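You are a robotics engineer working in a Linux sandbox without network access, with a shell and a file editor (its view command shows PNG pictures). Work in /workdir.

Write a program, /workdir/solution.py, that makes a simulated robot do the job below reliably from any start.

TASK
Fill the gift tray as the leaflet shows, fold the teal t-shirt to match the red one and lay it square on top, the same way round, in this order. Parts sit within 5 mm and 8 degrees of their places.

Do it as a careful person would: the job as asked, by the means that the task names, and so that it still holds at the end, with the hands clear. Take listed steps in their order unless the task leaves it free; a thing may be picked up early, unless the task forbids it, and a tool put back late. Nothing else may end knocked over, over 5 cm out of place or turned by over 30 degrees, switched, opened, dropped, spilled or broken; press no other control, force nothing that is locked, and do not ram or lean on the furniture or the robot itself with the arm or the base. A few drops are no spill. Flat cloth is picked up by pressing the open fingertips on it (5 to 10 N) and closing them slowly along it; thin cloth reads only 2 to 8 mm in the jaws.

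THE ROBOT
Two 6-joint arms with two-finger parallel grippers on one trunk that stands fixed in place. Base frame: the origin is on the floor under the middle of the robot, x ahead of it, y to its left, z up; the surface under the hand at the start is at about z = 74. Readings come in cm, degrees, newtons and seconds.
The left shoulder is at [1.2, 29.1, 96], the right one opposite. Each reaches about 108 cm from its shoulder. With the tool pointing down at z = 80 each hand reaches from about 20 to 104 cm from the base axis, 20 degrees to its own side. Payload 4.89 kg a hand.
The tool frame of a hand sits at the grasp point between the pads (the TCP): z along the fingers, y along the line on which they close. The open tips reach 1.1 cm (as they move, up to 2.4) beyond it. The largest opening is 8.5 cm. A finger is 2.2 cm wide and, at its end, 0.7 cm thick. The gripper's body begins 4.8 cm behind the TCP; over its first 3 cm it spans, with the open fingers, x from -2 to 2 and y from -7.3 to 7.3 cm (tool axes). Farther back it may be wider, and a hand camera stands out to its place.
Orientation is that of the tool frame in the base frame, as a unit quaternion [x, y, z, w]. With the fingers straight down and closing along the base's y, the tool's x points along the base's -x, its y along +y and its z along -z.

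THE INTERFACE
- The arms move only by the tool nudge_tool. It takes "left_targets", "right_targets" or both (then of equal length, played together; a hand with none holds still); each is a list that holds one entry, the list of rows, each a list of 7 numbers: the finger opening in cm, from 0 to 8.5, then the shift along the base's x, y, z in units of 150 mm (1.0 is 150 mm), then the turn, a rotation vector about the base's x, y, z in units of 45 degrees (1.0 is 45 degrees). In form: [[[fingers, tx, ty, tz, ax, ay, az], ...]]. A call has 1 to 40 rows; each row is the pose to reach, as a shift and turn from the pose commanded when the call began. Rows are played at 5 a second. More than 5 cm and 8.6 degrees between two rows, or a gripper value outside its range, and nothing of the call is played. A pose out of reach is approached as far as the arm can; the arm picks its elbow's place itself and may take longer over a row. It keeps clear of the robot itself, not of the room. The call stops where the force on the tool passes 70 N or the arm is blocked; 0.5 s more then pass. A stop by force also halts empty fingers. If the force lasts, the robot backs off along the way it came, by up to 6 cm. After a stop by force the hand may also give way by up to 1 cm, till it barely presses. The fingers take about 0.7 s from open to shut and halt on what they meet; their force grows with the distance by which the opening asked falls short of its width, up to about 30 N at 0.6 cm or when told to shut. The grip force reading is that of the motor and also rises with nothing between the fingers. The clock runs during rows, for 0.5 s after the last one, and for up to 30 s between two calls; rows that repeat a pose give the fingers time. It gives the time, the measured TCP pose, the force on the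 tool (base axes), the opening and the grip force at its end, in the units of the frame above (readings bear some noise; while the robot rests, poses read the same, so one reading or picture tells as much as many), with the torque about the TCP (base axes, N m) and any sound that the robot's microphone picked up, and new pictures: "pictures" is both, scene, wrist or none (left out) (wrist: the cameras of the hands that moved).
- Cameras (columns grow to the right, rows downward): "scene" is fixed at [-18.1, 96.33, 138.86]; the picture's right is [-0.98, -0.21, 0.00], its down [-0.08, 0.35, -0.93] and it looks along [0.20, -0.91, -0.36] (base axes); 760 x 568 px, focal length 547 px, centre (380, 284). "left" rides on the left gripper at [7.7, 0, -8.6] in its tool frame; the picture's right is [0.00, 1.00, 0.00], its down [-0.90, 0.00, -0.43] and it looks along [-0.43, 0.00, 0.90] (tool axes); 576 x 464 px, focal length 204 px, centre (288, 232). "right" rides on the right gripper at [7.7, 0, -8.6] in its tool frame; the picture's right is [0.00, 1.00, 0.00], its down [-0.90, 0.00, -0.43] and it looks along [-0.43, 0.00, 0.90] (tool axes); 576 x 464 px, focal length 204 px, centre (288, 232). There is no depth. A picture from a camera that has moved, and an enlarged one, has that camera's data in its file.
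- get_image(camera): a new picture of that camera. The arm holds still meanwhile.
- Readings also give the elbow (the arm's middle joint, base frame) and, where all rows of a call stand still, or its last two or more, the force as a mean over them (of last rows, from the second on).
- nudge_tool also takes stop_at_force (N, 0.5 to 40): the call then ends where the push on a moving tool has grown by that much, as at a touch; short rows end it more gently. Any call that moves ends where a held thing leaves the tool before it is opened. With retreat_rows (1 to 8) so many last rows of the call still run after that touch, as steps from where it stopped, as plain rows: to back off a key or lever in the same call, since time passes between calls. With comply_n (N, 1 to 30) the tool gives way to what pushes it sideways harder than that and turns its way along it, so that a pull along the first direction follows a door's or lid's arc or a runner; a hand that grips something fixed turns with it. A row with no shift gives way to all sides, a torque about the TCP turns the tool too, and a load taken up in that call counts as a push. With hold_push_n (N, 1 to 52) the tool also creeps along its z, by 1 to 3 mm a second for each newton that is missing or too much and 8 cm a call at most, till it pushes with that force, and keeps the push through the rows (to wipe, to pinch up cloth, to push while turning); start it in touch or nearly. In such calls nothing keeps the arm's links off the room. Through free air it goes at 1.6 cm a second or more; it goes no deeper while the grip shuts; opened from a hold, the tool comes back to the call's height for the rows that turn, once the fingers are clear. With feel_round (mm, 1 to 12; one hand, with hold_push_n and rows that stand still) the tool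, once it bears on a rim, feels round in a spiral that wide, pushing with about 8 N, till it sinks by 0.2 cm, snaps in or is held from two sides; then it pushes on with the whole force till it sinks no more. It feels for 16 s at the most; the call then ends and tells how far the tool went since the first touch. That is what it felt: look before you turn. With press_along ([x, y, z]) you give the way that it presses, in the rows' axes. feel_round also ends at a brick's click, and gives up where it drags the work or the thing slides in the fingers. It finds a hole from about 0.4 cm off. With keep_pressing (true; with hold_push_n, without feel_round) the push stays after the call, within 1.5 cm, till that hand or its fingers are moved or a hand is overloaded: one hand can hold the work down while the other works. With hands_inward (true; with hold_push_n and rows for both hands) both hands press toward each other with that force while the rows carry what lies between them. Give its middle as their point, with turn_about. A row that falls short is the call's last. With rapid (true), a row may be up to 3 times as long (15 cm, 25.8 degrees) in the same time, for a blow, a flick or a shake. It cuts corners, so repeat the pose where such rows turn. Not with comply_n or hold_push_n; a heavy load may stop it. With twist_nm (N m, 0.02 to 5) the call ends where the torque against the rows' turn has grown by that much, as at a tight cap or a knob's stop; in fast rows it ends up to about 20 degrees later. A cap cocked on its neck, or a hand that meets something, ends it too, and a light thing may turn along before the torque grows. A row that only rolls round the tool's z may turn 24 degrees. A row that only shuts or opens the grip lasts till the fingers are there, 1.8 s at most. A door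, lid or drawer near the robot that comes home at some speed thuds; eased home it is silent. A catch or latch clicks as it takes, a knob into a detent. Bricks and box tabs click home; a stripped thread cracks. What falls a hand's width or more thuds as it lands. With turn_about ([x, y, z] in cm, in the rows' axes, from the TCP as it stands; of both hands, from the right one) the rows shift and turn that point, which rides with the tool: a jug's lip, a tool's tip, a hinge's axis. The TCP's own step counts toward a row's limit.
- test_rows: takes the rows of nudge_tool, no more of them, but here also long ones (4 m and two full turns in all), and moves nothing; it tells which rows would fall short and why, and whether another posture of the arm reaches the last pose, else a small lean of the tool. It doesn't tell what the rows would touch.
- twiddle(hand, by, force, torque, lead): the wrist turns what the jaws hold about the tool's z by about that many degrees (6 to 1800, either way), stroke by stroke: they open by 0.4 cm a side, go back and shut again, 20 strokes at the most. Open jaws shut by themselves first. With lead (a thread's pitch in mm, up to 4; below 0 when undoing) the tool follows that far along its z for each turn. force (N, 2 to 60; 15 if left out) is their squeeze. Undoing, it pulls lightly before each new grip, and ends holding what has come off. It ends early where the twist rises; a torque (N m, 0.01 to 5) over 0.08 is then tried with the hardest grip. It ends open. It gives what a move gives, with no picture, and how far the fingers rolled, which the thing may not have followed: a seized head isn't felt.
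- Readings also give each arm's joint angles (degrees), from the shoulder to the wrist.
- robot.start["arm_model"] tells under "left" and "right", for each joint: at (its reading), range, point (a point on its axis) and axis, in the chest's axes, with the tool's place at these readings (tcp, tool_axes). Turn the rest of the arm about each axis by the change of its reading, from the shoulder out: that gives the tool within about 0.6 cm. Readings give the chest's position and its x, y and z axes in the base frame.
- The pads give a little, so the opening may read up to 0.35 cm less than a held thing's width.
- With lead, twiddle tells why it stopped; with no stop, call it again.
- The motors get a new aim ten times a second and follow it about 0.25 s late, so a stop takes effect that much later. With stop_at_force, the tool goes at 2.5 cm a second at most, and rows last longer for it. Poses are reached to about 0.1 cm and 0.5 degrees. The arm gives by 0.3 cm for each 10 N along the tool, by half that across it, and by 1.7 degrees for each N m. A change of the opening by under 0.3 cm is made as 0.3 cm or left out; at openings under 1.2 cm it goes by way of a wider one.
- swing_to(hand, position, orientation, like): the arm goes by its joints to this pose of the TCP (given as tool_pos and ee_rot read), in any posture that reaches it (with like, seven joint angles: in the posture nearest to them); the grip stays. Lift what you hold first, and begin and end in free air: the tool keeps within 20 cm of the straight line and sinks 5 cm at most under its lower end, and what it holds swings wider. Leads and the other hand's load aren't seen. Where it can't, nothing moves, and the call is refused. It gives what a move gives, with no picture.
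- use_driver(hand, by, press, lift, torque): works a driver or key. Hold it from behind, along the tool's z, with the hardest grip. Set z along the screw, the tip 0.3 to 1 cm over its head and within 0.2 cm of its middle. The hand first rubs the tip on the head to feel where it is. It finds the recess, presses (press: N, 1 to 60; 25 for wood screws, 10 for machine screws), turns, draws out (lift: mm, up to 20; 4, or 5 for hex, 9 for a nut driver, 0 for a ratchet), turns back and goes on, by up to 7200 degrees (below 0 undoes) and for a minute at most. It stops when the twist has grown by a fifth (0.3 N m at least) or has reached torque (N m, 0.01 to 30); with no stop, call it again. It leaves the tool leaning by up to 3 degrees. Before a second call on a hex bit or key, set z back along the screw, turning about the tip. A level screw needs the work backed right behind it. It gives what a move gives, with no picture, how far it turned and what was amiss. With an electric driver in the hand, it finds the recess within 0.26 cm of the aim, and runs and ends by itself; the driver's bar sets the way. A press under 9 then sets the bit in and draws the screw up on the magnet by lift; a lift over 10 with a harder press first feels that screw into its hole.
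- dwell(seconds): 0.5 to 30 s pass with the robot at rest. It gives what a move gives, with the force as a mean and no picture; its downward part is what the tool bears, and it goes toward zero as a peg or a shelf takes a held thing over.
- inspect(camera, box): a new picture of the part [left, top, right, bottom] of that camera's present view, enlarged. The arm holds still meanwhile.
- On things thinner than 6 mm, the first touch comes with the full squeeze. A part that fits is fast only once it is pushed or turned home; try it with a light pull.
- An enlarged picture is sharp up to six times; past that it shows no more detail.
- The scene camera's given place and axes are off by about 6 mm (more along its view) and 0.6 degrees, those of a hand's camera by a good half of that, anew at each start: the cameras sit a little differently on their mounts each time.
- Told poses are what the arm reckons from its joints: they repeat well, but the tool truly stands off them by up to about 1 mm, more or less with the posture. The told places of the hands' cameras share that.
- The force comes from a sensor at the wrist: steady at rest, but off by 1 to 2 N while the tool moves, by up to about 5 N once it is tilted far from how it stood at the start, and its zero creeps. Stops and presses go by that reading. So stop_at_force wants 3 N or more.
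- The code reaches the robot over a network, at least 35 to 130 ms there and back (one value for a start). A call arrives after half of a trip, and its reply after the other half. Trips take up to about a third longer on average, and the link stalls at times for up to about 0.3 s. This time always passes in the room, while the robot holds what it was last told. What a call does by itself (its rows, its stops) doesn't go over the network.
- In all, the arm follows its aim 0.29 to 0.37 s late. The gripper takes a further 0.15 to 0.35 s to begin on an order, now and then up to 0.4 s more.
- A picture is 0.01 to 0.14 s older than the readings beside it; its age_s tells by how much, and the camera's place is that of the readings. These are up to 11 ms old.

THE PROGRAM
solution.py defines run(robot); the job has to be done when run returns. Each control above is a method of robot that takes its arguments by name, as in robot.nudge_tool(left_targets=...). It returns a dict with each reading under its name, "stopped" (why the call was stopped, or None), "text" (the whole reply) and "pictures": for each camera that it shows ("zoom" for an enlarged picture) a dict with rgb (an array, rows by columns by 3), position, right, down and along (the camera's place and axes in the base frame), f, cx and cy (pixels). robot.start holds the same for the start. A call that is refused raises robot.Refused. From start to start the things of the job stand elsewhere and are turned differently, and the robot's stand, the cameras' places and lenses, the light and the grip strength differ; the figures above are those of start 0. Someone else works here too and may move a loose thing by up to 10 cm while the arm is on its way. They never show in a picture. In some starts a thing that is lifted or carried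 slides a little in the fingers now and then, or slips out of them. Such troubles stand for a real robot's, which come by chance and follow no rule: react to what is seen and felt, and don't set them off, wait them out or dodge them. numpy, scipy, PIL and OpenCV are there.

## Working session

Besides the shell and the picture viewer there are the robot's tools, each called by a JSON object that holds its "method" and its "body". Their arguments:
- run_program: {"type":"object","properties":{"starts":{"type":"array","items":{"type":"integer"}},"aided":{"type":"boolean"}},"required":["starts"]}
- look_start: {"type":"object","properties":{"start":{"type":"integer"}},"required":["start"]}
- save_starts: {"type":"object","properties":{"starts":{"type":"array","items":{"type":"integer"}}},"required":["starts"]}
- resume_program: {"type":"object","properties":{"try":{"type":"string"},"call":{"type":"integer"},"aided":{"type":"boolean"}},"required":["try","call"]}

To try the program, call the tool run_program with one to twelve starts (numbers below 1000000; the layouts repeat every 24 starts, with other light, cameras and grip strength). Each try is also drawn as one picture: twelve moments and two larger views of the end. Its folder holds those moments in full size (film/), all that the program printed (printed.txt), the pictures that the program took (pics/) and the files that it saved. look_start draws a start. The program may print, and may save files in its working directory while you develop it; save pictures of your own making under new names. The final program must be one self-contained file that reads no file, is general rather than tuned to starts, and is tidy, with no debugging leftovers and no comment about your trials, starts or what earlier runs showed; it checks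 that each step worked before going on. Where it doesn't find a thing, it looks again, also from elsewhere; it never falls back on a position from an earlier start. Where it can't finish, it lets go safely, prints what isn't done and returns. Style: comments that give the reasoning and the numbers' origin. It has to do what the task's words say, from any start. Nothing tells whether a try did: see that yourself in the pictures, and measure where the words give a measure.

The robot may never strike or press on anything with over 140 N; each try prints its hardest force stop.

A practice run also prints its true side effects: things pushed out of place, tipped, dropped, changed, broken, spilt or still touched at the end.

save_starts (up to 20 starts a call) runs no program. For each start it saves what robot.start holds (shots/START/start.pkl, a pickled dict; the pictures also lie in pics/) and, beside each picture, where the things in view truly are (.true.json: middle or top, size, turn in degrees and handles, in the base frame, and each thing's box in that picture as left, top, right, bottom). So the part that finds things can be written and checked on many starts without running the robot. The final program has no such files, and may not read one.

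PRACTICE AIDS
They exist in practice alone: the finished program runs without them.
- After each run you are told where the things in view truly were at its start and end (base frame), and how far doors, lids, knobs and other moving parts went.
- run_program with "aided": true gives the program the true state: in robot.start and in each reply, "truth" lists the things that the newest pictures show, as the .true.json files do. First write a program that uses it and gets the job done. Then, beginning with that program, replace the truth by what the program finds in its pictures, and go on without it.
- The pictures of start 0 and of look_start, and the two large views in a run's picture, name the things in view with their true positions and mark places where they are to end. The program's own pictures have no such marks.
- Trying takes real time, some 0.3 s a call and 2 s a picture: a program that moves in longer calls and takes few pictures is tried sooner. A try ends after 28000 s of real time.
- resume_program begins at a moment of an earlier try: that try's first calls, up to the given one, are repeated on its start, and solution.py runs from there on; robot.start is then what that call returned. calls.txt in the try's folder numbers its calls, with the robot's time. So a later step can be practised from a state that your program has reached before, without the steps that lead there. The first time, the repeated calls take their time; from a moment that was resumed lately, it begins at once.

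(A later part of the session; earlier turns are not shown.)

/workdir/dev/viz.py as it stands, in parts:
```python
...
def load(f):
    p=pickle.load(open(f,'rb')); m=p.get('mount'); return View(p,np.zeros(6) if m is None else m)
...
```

View /workdir/tmp/m3.png

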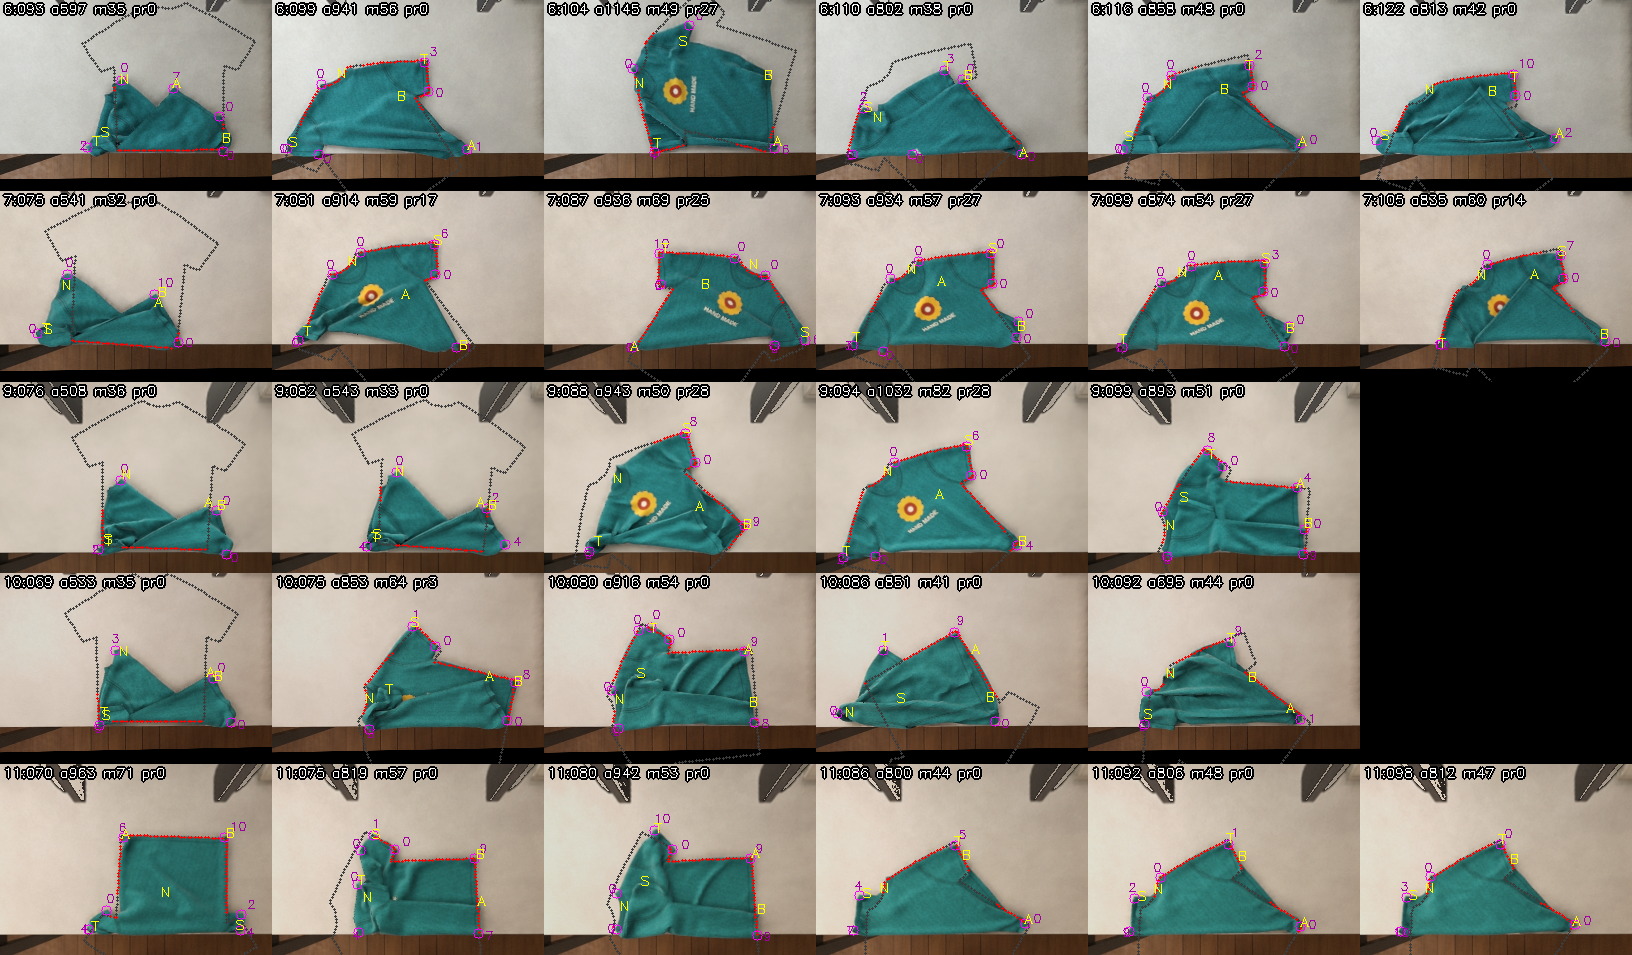

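View /workdir/tmp/m2.png

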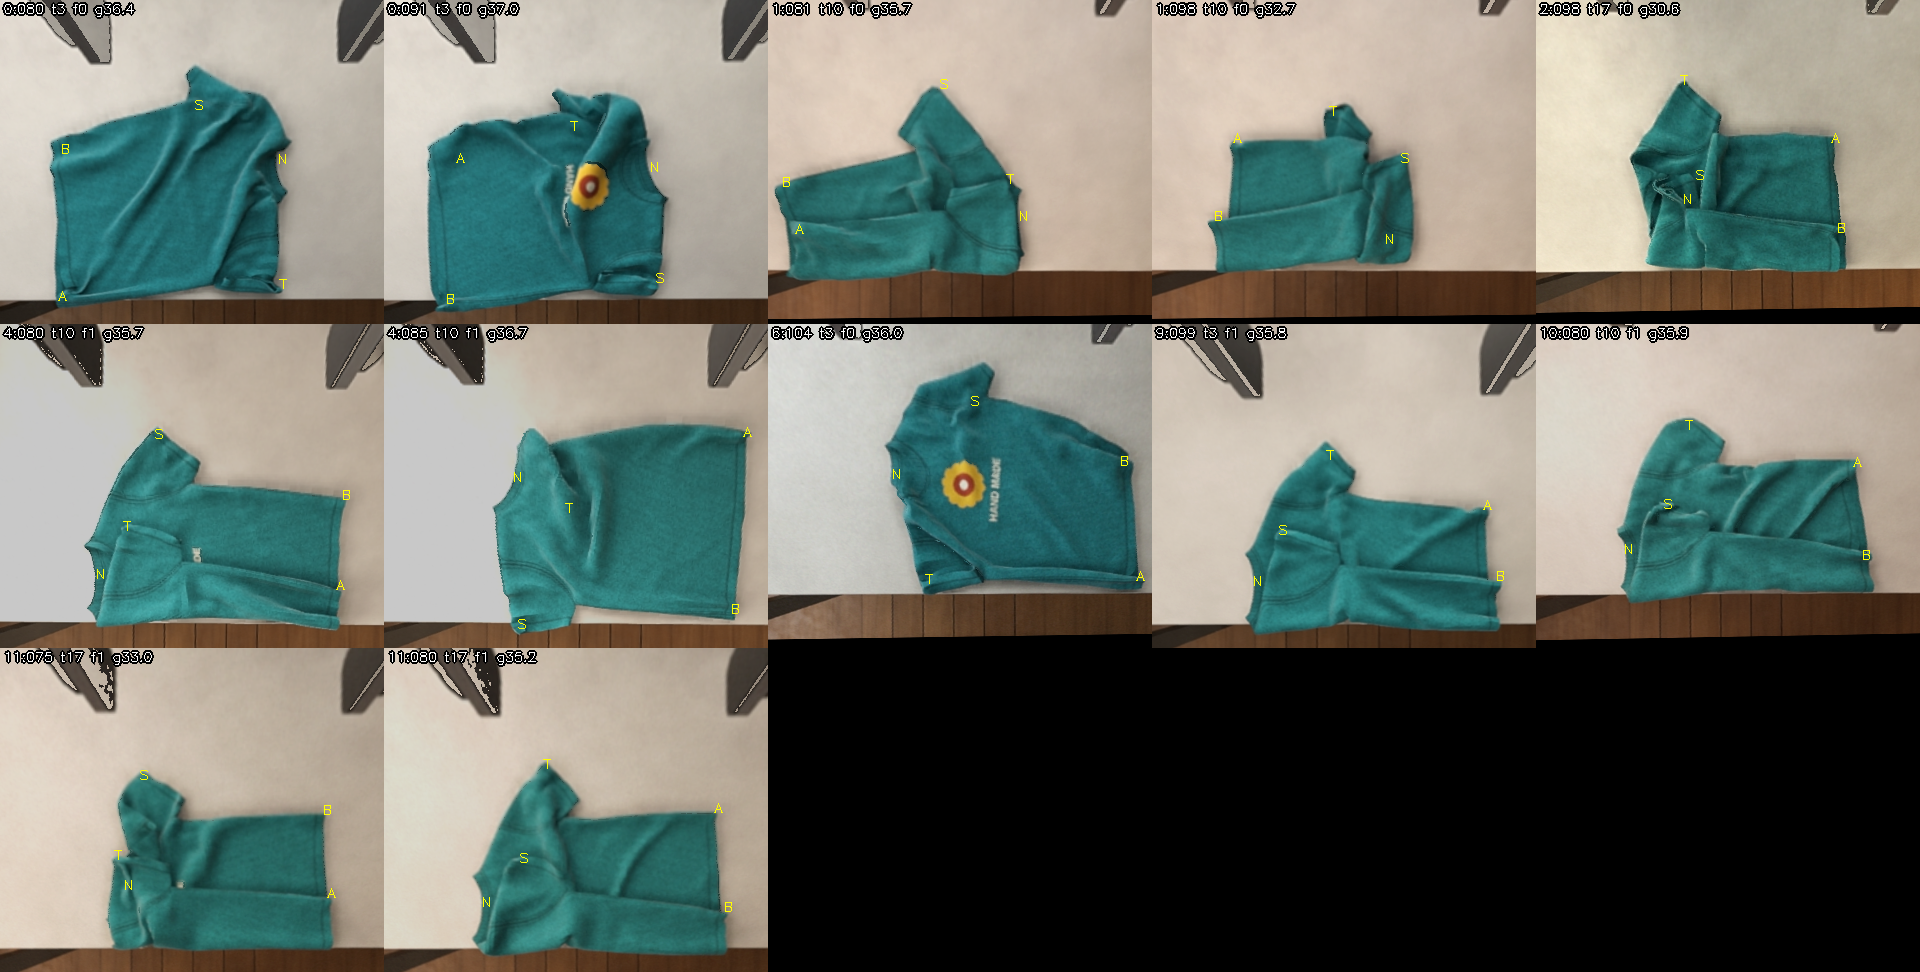

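```bash
cd /workdir; cat > dev/show.py <<'E'
import sys, pickle, cv2, numpy as np
n, sc = int(sys.argv[1]), float(sys.argv[2]); ims = []
for f in sys.argv[3:]:
    im = pickle.load(open(f, 'rb'))['rgb'][..., ::-1]
    if 'scene' not in f and not f.endswith('_s.pkl') and '-flip' not in f: im = im[::-1, ::-1]
    im = cv2.resize(im, (int(576 * sc), int(464 * sc)), interpolation=cv2.INTER_AREA)
    lab = f.split('start')[-1][:-4]; cv2.putText(im, lab, (3, 13), 0, .45, (0, 0, 0), 3); cv2.putText(im, lab, (3, 13), 0, .45, (255, 255, 255), 1); ims.append(im)
while len(ims) % n: ims.append(ims[0] * 0)
cv2.imwrite('/workdir/tmp/m.png', np.vstack([np.hstack(ims[i:i + n]) for i in range(0, len(ims), n)]))
E
ls runs/015_start4/*lay_by* runs/015_start11/*lay_by*; python3 dev/show.py 4 0.75 runs/015_start4/07[7-9]_*.pkl runs/015_start11/07[2-4]_*.pkl runs/015_start9/09[6-7]_*.pkl; grep -h "SCAN" runs/015_start4/log.txt runs/015_start9/log.txt runs/015_start11/log.txt | cut -c1-200 | tail -22; grep -n "strap" runs/015_start3/log.txt | cut -c1-150 | head -50
```

```text
runs/015_start11/073_lay_by_side_l.pkl
runs/015_start11/078_lay_by_side_l.pkl
runs/015_start4/078_lay_by_side_l.pkl
SCAN area 374.4375 [([[89.3, -21.5, 74.1], [89.3, -15.7, 74.2], [88.0, -19.7, 76.3], [96.3, -21.6, 74.1]], [95.2, -15.3, 74.3], 0.21, 81.8)]
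SCAN area 507.8125 [([[72.4, -21.3, 74.4], [71.9, -23.1, 74.2], [61.5, 9.4, 75.0], [62.4, 10.9, 74.9]], [79.5, 4.5, 74.2], 0.36, 77.1)]
SCAN area 763.625 [([[71.2, -31.6, 74.5], [73.9, -23.6, 74.4], [74.8, 3.9, 74.5], [85.6, -0.7, 75.0]], [65.0, 12.3, 74.3], 0.52, 77.7)]
SCAN area 974.25 [([[65.8, -22.0, 76.0], [80.8, -22.9, 75.2], [91.0, 8.3, 74.9], [75.6, 13.4, 75.3]], [67.6, 18.1, 74.2], 0.65, 77.1)]
SCAN area 1202.5 [([[91.3, -25.9, 75.6], [61.8, -23.8, 74.7], [59.2, 11.8, 75.2], [78.6, 3.7, 74.7]], [83.7, 12.6, 74.4], 0.8, 78.1)]
SCAN area 770.0625 [([[79.5, -3.6, 74.6], [61.4, -22.8, 75.1], [86.6, -4.8, 74.4], [66.7, 25.4, 74.1]], [73.9, 18.3, 74.2], 0.53, 77.1)]
SCAN area 1025.1875 [([[63.1, 18.3, 74.2], [77.7, -3.8, 74.2], [61.0, -32.9, 75.1], [90.6, 5.6, 74.9]], [83.4, -19.6, 74.2], 0.7, 76.6)]
SCAN area 369.25 [([[86.8, -21.4, 74.1], [87.5, -15.6, 74.2], [85.8, -19.4, 76.3], [93.8, -22.2, 74.1]], [93.4, -15.8, 74.3], 0.21, 81.8)]
SCAN area 507.5 [([[73.3, -20.1, 74.2], [72.5, -23.8, 74.7], [62.6, 9.6, 75.6], [61.8, 9.4, 76.2]], [81.5, 4.4, 74.3], 0.35, 78.0)]
SCAN area 543.375 [([[73.3, -20.0, 75.6], [72.5, -23.4, 74.5], [64.0, 10.4, 76.2], [63.0, 10.6, 76.3]], [82.4, 4.0, 74.2], 0.38, 78.3)]
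SCAN area 943.1875 [([[72.2, -4.6, 74.6], [66.9, -18.3, 74.6], [95.1, -0.7, 74.4], [62.0, 25.2, 74.9]], [80.4, 19.8, 74.1], 0.64, 78.2)]
SCAN area 1032.4375 [([[75.6, 5.0, 74.2], [62.0, -19.3, 75.3], [91.5, -3.6, 74.6], [59.1, 32.1, 74.6]], [82.5, 20.3, 74.2], 0.71, 76.2)]
SCAN area 893.1875 [([[79.1, -21.3, 75.2], [67.3, -23.3, 75.4], [75.0, 13.0, 75.2], [87.4, 5.0, 74.1]], [66.5, 17.3, 74.2], 0.6, 77.1)]
SCAN area 356.9375 [([[90.1, -19.2, 74.1], [89.6, -13.3, 74.2], [88.7, -17.4, 76.3], [97.1, -18.7, 74.1]], [95.5, -12.5, 74.3], 0.21, 81.8)]
SCAN area 963.3125 [([[88.2, 4.2, 75.2], [88.3, -26.4, 75.2], [61.4, -29.2, 74.9], [60.9, 13.1, 74.4]], [71.0, -7.2, 74.2], 0.65, 77.0)]
SCAN area 819.0 [([[68.4, -20.5, 74.8], [82.3, -19.8, 74.3], [88.1, 10.7, 74.3], [74.7, 14.9, 75.3]], [69.7, 13.4, 74.2], 0.56, 78.4)]
SCAN area 941.9375 [([[82.6, -21.0, 74.2], [66.1, -22.6, 74.8], [74.2, 11.5, 76.1], [89.9, 7.5, 74.9]], [67.0, 17.8, 74.2], 0.65, 77.7)]
SCAN area 799.625 [([[63.1, -21.3, 74.3], [81.9, -2.8, 74.2], [70.6, 26.3, 75.1], [86.1, -0.7, 75.1]], [72.1, 21.4, 74.4], 0.55, 77.4)]
SCAN area 805.625 [([[62.2, -22.4, 75.3], [81.5, -4.0, 74.2], [70.0, 25.4, 75.1], [86.8, -0.7, 75.2]], [72.0, 20.6, 74.2], 0.55, 76.9)]
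SCAN area 812.375 [([[62.6, -22.4, 75.1], [80.7, -4.1, 74.2], [70.2, 25.6, 75.0], [86.6, -0.6, 74.8]], [72.2, 21.0, 74.2], 0.56, 76.9)]
27:     spot_parts -> {'red purse': array([ 68.16, -20.66]), 'leather strap': array([ 78.35, -34.33]), 'green purse': array([83.64, -7.5 ]), 'yellow b
28:     spot_parts -> {'red purse': array([ 68.14, -20.65]), 'leather strap': array([ 78.35, -34.17]), 'green purse': array([83.61, -7.5 ]), 'purple b
55:     fit_part leather strap -> [ 78.28 -33.83  56.84]
58:     fit_part leather strap -> [ 78.58 -33.81 115.18]
74:     fit_part leather strap -> [ 77.35 -52.96  89.98]
170:     fit_part leather strap -> [ 77.33 -52.95  83.35]
174:     spot_parts -> {'leather strap': array([ 77.93, -51.82]), 'green purse': array([ 71.9 , -47.83]), 'yellow bracelet': array([ 77.15, -44.  ])}
175:     spot_parts -> {'leather strap': array([ 77.3, -52.7]), 'red purse': array([ 72.05, -56.9 ]), 'green purse': array([ 71.9 , -47.83]), 'yellow 
179:     fit_part leather strap -> [ 77.32 -52.96  89.15]
182:     fit_part leather strap -> None
190:     spot_parts -> {'leather strap': array([ 77.91, -51.82]), 'green purse': array([ 71.97, -47.83]), 'yellow bracelet': array([ 77.  , -44.08])}
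191:     spot_parts -> {'leather strap': array([ 77.54, -52.75]), 'red purse': array([ 71.97, -57.05]), 'green purse': array([ 71.97, -47.83]), 'yello
195:     fit_part leather strap -> [ 77.34 -52.97  89.12]
198:     fit_part leather strap -> None
206:     spot_parts -> {'leather strap': array([ 77.96, -51.83]), 'green purse': array([ 71.97, -47.83]), 'yellow bracelet': array([ 77.15, -44.  ])}
207:     spot_parts -> {'leather strap': array([ 77.25, -52.96]), 'red purse': array([ 71.9, -56.9]), 'green purse': array([ 71.97, -47.9 ]), 'yellow 
211:     fit_part leather strap -> [ 77.31 -52.95  82.24]
214:     fit_part leather strap -> None
222:     spot_parts -> {'leather strap': array([ 77.84, -51.79]), 'green purse': array([ 71.9 , -47.83]), 'yellow bracelet': array([ 77.15, -43.92])}
223:     spot_parts -> {'leather strap': array([ 77.22, -52.7 ]), 'red purse': array([ 71.75, -56.9 ]), 'green purse': array([ 71.97, -47.83]), 'yello
227:     fit_part leather strap -> [ 77.31 -52.97  81.82]
230:     fit_part leather strap -> None
238:     spot_parts -> {'leather strap': array([ 77.92, -51.79]), 'green purse': array([ 71.9 , -47.83]), 'yellow bracelet': array([ 77.15, -44.  ])}
239:     spot_parts -> {'leather strap': array([ 77.3 , -52.85]), 'red purse': array([ 71.75, -56.9 ]), 'green purse': array([ 71.9 , -47.83]), 'yello
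243:     fit_part leather strap -> [ 77.31 -52.98  82.18]
246:     fit_part leather strap -> None
254:     spot_parts -> {'leather strap': array([ 77.93, -51.75]), 'green purse': array([ 71.9 , -47.83]), 'yellow bracelet': array([ 77.22, -44.  ])}
255:     spot_parts -> {'leather strap': array([ 77.19, -52.85]), 'red purse': array([ 71.82, -56.9 ]), 'green purse': array([ 71.9 , -47.83]), 'yello
259:     fit_part leather strap -> [ 77.33 -52.95  88.29]
262:     fit_part leather strap -> None
270:     spot_parts -> {'leather strap': array([ 77.92, -51.72]), 'green purse': array([ 71.97, -47.83]), 'yellow bracelet': array([ 77.07, -44.01])}
275:     fit_part leather strap -> [ 77.33 -52.93  89.8 ]
276:     fit_part leather strap -> [ 77.32 -52.98  83.34]
279:     fit_part leather strap -> None
287:     spot_parts -> {'leather strap': array([ 77.94, -51.71]), 'green purse': array([ 71.97, -47.83]), 'yellow bracelet': array([ 77.22, -43.92])}
288:     spot_parts -> {'leather strap': array([ 77.3, -52.7]), 'red purse': array([ 71.75, -56.9 ]), 'green purse': array([ 71.9 , -47.75]), 'yellow 
292:     fit_part leather strap -> [ 77.3  -52.96  83.81]
295:     fit_part leather strap -> None
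312:<run_path>.GiveUp: the leather strap is not in its pocket
```

View /workdir/tmp/m.png

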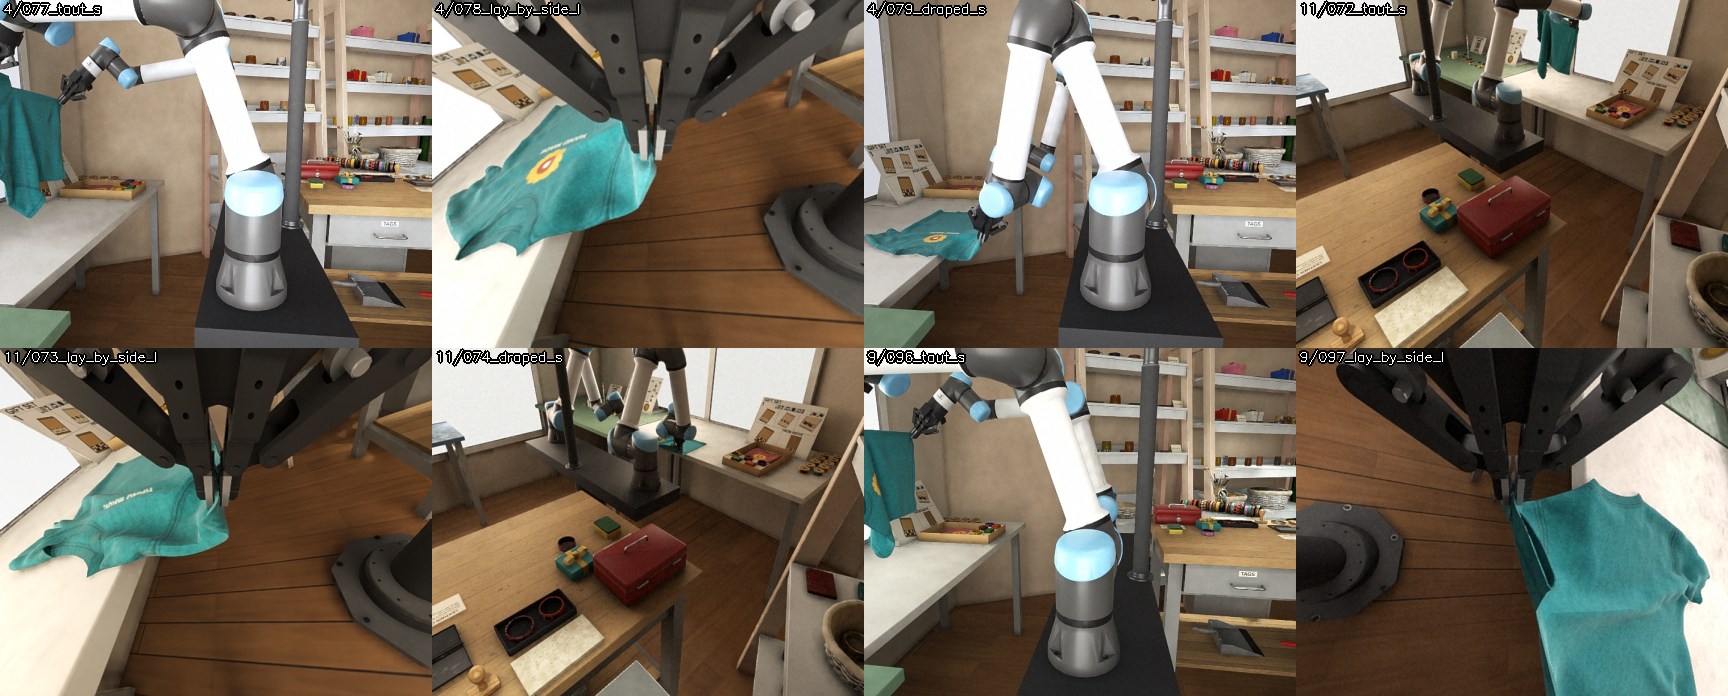

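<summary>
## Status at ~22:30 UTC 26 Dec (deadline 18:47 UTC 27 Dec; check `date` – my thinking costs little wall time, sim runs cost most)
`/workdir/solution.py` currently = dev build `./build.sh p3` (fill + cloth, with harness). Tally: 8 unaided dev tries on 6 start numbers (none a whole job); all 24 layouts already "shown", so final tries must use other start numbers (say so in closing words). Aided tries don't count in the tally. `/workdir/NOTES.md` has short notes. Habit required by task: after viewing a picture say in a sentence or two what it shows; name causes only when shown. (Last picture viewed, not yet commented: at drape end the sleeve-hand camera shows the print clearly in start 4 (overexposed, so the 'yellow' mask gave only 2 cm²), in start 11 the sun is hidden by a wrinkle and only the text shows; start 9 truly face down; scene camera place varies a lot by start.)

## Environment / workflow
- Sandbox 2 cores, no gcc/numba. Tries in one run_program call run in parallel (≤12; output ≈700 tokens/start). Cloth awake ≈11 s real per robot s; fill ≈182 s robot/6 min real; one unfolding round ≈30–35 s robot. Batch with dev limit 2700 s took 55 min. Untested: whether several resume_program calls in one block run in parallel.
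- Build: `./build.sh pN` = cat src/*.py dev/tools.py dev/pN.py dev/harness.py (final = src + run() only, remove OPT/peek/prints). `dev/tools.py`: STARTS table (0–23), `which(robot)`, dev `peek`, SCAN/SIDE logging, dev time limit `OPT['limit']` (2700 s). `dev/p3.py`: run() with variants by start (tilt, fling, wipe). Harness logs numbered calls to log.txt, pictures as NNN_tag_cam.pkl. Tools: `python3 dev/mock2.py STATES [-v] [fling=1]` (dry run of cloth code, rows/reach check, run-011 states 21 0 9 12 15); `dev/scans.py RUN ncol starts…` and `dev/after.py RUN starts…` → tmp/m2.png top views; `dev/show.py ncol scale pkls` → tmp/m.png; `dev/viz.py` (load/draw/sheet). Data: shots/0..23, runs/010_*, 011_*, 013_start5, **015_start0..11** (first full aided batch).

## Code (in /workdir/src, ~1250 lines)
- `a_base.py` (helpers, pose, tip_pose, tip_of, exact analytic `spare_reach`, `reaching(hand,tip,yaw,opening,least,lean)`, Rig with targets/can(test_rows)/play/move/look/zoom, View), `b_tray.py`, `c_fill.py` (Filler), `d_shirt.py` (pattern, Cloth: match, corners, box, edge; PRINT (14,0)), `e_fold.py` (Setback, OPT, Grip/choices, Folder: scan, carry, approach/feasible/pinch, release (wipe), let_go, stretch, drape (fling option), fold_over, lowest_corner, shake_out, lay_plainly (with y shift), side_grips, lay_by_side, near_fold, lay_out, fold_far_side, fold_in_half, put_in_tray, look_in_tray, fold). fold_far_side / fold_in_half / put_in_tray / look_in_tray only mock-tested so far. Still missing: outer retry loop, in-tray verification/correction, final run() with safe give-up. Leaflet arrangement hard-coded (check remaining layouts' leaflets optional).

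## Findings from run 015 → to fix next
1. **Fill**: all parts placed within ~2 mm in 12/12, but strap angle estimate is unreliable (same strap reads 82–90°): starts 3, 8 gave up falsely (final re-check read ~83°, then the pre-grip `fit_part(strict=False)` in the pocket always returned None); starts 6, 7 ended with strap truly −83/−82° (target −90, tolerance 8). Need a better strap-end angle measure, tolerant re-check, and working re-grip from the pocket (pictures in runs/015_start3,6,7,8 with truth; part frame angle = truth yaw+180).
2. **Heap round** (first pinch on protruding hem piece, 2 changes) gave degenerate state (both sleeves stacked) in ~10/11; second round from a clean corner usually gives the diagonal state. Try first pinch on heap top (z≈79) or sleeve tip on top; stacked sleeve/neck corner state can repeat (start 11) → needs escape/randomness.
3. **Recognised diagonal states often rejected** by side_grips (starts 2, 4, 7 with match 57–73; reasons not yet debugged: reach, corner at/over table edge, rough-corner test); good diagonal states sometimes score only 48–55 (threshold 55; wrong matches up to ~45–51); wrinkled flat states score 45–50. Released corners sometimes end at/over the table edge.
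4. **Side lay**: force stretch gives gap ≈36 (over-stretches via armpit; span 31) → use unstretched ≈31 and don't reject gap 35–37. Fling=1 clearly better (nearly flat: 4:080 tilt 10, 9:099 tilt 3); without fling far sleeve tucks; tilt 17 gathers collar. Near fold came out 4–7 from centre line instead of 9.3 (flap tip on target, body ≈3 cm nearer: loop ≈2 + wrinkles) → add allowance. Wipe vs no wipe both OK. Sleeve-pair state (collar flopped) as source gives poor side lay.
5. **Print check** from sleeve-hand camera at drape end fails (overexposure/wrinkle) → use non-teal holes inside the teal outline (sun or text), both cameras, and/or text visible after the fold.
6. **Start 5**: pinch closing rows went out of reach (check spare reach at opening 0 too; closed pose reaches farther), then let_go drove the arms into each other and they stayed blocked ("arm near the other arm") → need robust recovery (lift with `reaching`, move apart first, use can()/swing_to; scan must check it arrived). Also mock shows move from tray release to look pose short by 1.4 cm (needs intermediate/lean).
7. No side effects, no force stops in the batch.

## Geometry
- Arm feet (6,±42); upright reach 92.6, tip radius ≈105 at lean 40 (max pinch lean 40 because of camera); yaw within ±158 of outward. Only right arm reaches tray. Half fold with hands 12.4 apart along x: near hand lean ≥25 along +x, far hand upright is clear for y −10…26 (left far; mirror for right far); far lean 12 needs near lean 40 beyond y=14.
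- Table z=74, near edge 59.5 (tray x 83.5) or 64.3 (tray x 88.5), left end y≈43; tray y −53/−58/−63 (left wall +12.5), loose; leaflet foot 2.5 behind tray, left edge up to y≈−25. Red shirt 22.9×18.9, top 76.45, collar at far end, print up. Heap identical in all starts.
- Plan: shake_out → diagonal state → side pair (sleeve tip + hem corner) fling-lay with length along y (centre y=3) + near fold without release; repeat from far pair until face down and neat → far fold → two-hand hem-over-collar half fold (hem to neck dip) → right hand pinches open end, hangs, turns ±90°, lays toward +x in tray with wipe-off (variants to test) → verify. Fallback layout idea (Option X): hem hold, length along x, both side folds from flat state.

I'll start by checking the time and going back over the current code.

```bash
cd /workdir && wc -l src/*.py dev/*.py && cat src/a_base.py
```

```text
   277 src/a_base.py
   210 src/b_tray.py
   219 src/c_fill.py
   134 src/d_shirt.py
   411 src/e_fold.py
    13 dev/after.py
    72 dev/common.py
    19 dev/e1.py
    17 dev/e2.py
    17 dev/e3.py
    21 dev/e4.py
    17 dev/e5.py
    57 dev/e6.py
    52 dev/e7.py
    40 dev/harness.py
    30 dev/kin.py
    82 dev/lib0.py
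    39 dev/mock.py
    79 dev/mock2.py
    10 dev/mont.py
     4 dev/p1.py
    20 dev/p2.py
     4 dev/p3.py
     8 dev/scans.py
     9 dev/show.py
     5 dev/tail.py
    24 dev/tools.py
    25 dev/viz.py
  1915 total
"""Fill the gift tray, then fold the teal t-shirt and lay it on the red one.

Lengths are in cm, angles in degrees, places in the base frame.  Everything is
found with the two hand cameras, since the fixed camera is often blocked.
"""
import cv2
import numpy as np
from scipy import ndimage
from scipy.optimize import least_squares
from scipy.spatial import cKDTree
from scipy.spatial.transform import Rotation

TABLE = 74.0                                   # given height of the table top
SIDE = {'left': 1, 'right': -1}                # sign of y on each hand's side
OTHER = {'left': 'right', 'right': 'left'}
ARM_FOOT = {'left': (6.0, 42.0), 'right': (6.0, -42.0)}   # first joint's axis, from the arm model
UPRIGHT_REACH = 90.0     # the arm model gives 92.6 from that axis with the fingers straight down
OPEN = 8.5
CAMERA_ARM = 7.7         # the camera stands this far behind the fingers of an upright hand


class GiveUp(Exception):
    """A step cannot be finished; the text says why."""


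def unit(angle):
    return np.array([np.cos(np.radians(angle)), np.sin(np.radians(angle))])


def bearing(vector):
    return float(np.degrees(np.arctan2(vector[1], vector[0])))


def wrap(angle, period=360):
    return (angle + period / 2) % period - period / 2


def turned(points, angle):
    c, s = unit(angle)
    return np.asarray(points, float) @ np.array([[c, s], [-s, c]])


def placed(points, frame):
    """Points of a plane frame (x, y, turn) in the base frame."""
    return turned(points, frame[2]) + frame[:2]


def local(points, frame):
    return turned(np.asarray(points, float) - frame[:2], -frame[2])


def at_height(points, z):
    points = np.asarray(points, float)
    return np.concatenate([points, np.broadcast_to(z, points.shape[:-1])[..., None]], -1)


def norm(vectors):
    return np.linalg.norm(vectors, axis=-1)


# ------------------------------------------------------------------ moving

def tip_length(opening):
    """How far the fingertips reach past the TCP: they swing on a linkage (felt on the table)."""
    return float(np.interp(opening, [0, 2, 4, 6, OPEN], [2.45, 2.48, 2.31, 1.93, 1.16]))


def pose(xyz, yaw, opening, lean=(0, 0)):
    """A hand's pose.  At yaw 0 the jaws close along y and the camera is on the robot's side;
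    lean is the direction and angle by which the fingers point away from straight down."""
    return np.array([*xyz, yaw, *lean, opening], float)


def leaning(lean):
    return Rotation.from_rotvec([lean[1], -lean[0], 0], degrees=True)


def rotation(p):
    return leaning(p[4:6]) * Rotation.from_euler('z', p[3], degrees=True) * Rotation.from_quat([0, 1, 0, 0])


def changed(p, up=0.0, opening=None):
    return pose(p[:3] + (0, 0, up), p[3], p[6] if opening is None else opening, p[4:6])


def radius(hand, xy):
    return float(norm(np.subtract(xy[:2], ARM_FOOT[hand])))


def outward(hand, xy):
    return bearing(np.subtract(xy[:2], ARM_FOOT[hand]))


def tip_pose(tip, yaw, opening, lean=(0, 0)):
    """The pose that puts the middle of the fingertips at a point."""
    p = pose(tip, yaw, opening, lean)
    p[:3] -= rotation(p).apply([0, 0, tip_length(opening)])
    return p


def tip_of(p):
    return p[:3] + rotation(p).apply([0, 0, tip_length(p[6])])


def spare_reach(hand, p):
    """How much of the arm's length is left over at a pose; the link lengths are the arm model's."""
    along = rotation(p).apply([0, 0, 1])
    wrist = p[:3] - 24.2 * along - (*ARM_FOOT[hand], 96)
    out = np.sqrt(max(wrist[:2] @ wrist[:2] - 13.3 ** 2, 1))      # the wrist lies beside the arm's plane
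    ahead = unit(bearing(wrist) + SIDE[hand] * bearing((out, 13.3)))
    return 81.7 - norm((out, wrist[2]) - 10 * unit(bearing((along[:2] @ ahead, along[2])) + 90))


def reaching(hand, tip, yaw, opening=0.0, least=0, lean=(0, 0)):
    """Fingertips at a point, with the hand leaning farther outward only as the reach calls for."""
    poses = (tip_pose(tip, yaw, opening, lean + more * unit(outward(hand, tip)))
             for more in range(least, int(86 - norm(lean)), 2))
    return max(poses, key=lambda p: min(spare_reach(hand, p), 0.8))


class Rig:
    """The robot, driven in absolute poses."""
    MAX_ROWS, MAX_TURN = 40, 8.3               # the interface allows 40 rows of 8.6 degrees

    def __init__(self, robot):
        self.robot, self.now = robot, robot.start
        self.aim = {h: pose((0, 0, 0), 0, OPEN) for h in SIDE}
        self.mount = {h: np.zeros(6) for h in SIDE}      # error of each camera's told place
        for hand in SIDE:
            self.sync(hand)

    def force(self, hand):
        return np.array(self.now[hand + '_ft_force'], float)

    def opening(self, hand):
        return self.now[hand + '_opening']

    def sync(self, hand):
        """Take the measured pose as the commanded one."""
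        turn = Rotation.from_quat(self.now[hand + '_ee_rot'])
        along = turn.apply([0, 0, 1])
        lean = unit(bearing(along)) * np.degrees(np.arccos(np.clip(-along[2], -1, 1)))
        yaw = bearing((leaning(lean).inv() * turn).apply([-1, 0, 0]))
        old = self.aim[hand]
        self.aim[hand] = pose(self.now[hand + '_tool_pos'], old[3] + wrap(yaw - old[3]), old[6], lean)

    def targets(self, rows):
        """{hand: [pose, ...]} as the interface wants it: shifts and turns from the present aim."""
        def row(start, p):
            turn = (rotation(p) * rotation(start).inv()).as_rotvec(degrees=True)
            return [float(np.clip(p[6], 0, OPEN)), *((p[:3] - start[:3]) / 15).tolist(), *(turn / 45).tolist()]

        return {hand + '_targets': [[row(self.aim[hand], p) for p in poses]] for hand, poses in rows.items()}

    def can(self, rows):
        """Whether these poses are in reach with the arms clear of each other."""
        return not any('fall short' in key for key in self.robot.test_rows(**self.targets(rows)))

    def play(self, rows, **options):
        """Play {hand: [pose, ...]}, one pose a row.  False if the motion was cut short."""
        for first in range(0, max(map(len, rows.values())), self.MAX_ROWS):
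            chunk = {hand: poses[first:first + self.MAX_ROWS] for hand, poses in rows.items()}
            self.now = self.robot.nudge_tool(**self.targets(chunk), **options)
            short = self.now['stopped'] or any('out of reach' in key for key in self.now)
            for hand, poses in rows.items():
                before, self.aim[hand] = self.aim[hand], poses[:first + self.MAX_ROWS][-1].copy()
                if short:
                    self.aim[hand][3] = (before[3] + self.aim[hand][3]) / 2
                    self.sync(hand)
            if short:
                return False
        return True

    def move(self, goals, step=4.5, hold=0, **options):
        """Go through {hand: pose or [pose, ...]}; both hands pass their n-th poses together."""
        goals = {h: np.atleast_2d(g) for h, g in goals.items()}
        most = self.MAX_TURN * (3 if options.get('rapid') else 1)
        rows = {h: [self.aim[h]] for h in goals}
        for k in range(max(map(len, goals.values()))):
            ends = {h: g[min(k, len(g) - 1)] for h, g in goals.items()}
            spans = [ends[h] - rows[h][-1] for h in goals]
            count = int(np.ceil(max(max(norm(d[:3]) / step, self.sweep(d) / most, 1) for d in spans)))
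            for hand in goals:
                leg = np.linspace(rows[hand][-1], ends[hand], count + 1)[1:]
                leg[:, 6] = ends[hand][6]
                rows[hand] += list(leg)
        return self.play({h: r[1:] + [r[-1]] * hold for h, r in rows.items()}, **options)

    @staticmethod
    def sweep(span):
        """Upper bound of the turn that a change of yaw and lean makes."""
        return abs(span[3]) + norm(span[4:6])

    def look(self, hand, box=None):
        if norm(self.force(hand)) < 4:         # free and at rest, so the reading is the true aim
            self.sync(hand)
        if box is None:
            return View(self.robot.get_image(camera=hand)['pictures'][hand], self.mount[hand])
        return View(self.robot.inspect(camera=hand, box=box)['pictures']['zoom'], self.mount[hand])

    def zoom(self, hand, view, points):
        """An enlarged picture of the part of a view that holds these points."""
        pixels = view.project(points)
        size = np.array(view.rgb.shape[1::-1])
        half = np.minimum((np.ptp(pixels, axis=0) / size).max(), 1) * size / 2
        middle = np.clip((pixels.min(0) + pixels.max(0)) / 2, half, size - half)
        return self.look(hand, [int(v) for v in (*(middle - half), *(middle + half))])


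# ------------------------------------------------------------------ seeing

class View:
    """A picture with its camera, corrected by the camera's mounting error."""

    def __init__(self, picture, mount):
        self.picture, self.rgb = picture, picture['rgb']
        told = np.column_stack([picture[k] for k in ('right', 'down', 'along')])
        self.place = np.asarray(picture['position']) + told @ mount[:3]
        self.axes = told @ Rotation.from_rotvec(mount[3:], degrees=True).as_matrix()
        self.focal, self.centre = picture['f'], np.array([picture['cx'], picture['cy']]) - 0.5

    def project(self, points):
        seen = (np.asarray(points, float) - self.place) @ self.axes
        return self.centre + self.focal * seen[..., :2] / np.maximum(seen[..., 2:], 0.1)

    def ground(self, pixels, z):
        """Where the rays of these pixels meet the height z."""
        rays = at_height((np.asarray(pixels, float) - self.centre) / self.focal, 1.0) @ self.axes.T
        length = (z - self.place[2]) / np.minimum(rays[..., 2], -0.05)
        return self.place[:2] + rays[..., :2] * length[..., None]

    def sample(self, image, points, outside=0.0):
        """Values of an image of this view at a two-dimensional array of points."""
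        pixels = self.project(points).astype(np.float32)
        return cv2.remap(image, pixels[..., 0], pixels[..., 1], cv2.INTER_LINEAR,
                         borderMode=cv2.BORDER_CONSTANT, borderValue=(outside,) * 4)

    def colours(self):
        """Hue angle, strength and red brightness of each pixel, relative to the grey table.

        Logarithms of channel ratios do not change with shade, and a colour cast only shifts them.
        """
        logs = np.log(cv2.GaussianBlur(self.rgb, (3, 3), 0.6).astype(np.float32) + 4)
        red, blue = logs[..., 0] - logs[..., 1], logs[..., 2] - logs[..., 1]
        grey = np.hypot(red - 0.05, blue + 0.08) < 0.3
        if grey.any():
            grey &= logs[..., 1] >= np.median(logs[..., 1][grey])
            red, blue = red - np.median(red[grey]), blue - np.median(blue[grey])
            logs = logs - np.median(logs[..., 1][grey])
        return np.degrees(np.arctan2(blue, red)), np.hypot(red, blue), logs[..., 0]

    def mask(self, colour):
        hue, spread, least = COLOURS[colour]
        angle, strength, _ = self.colours()
        return ((abs(wrap(angle - hue)) < spread) & (strength > least)).astype(np.uint8)


# Hue, its spread and least strength, as View.colours measures them on the things themselves.
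# Card and floor have a hue of -53 and a strength under 0.48, which the limits leave out.
COLOURS = {'yellow': (-76, 15, 0.62), 'purple': (50, 28, 0.3), 'green': (-124, 20, 0.4),
           'rust': (-33, 14, 0.44), 'red': (-3, 14, 0.55), 'teal': (178, 30, 0.45)}


def grid(centre, half, cell):
    """Points of a top view; its rows run along x and its columns along y."""
    xs, ys = (np.arange(-h, h + cell / 2, cell) + c for c, h in zip(centre, np.broadcast_to(half, 2)))
    return np.stack(np.meshgrid(xs, ys, indexing='ij'), -1)


def blobs(mask):
    """The connected patches of a mask, largest first."""
    count, labels, stats, _ = cv2.connectedComponentsWithStats(mask.astype(np.uint8))
    return [labels == k for k in 1 + np.argsort(-stats[1:count, cv2.CC_STAT_AREA])[:12]]


def ring(centre, size, z):
    return at_height(np.array([unit(a) for a in range(0, 360, 30)]) * size + centre[:2], z)
```

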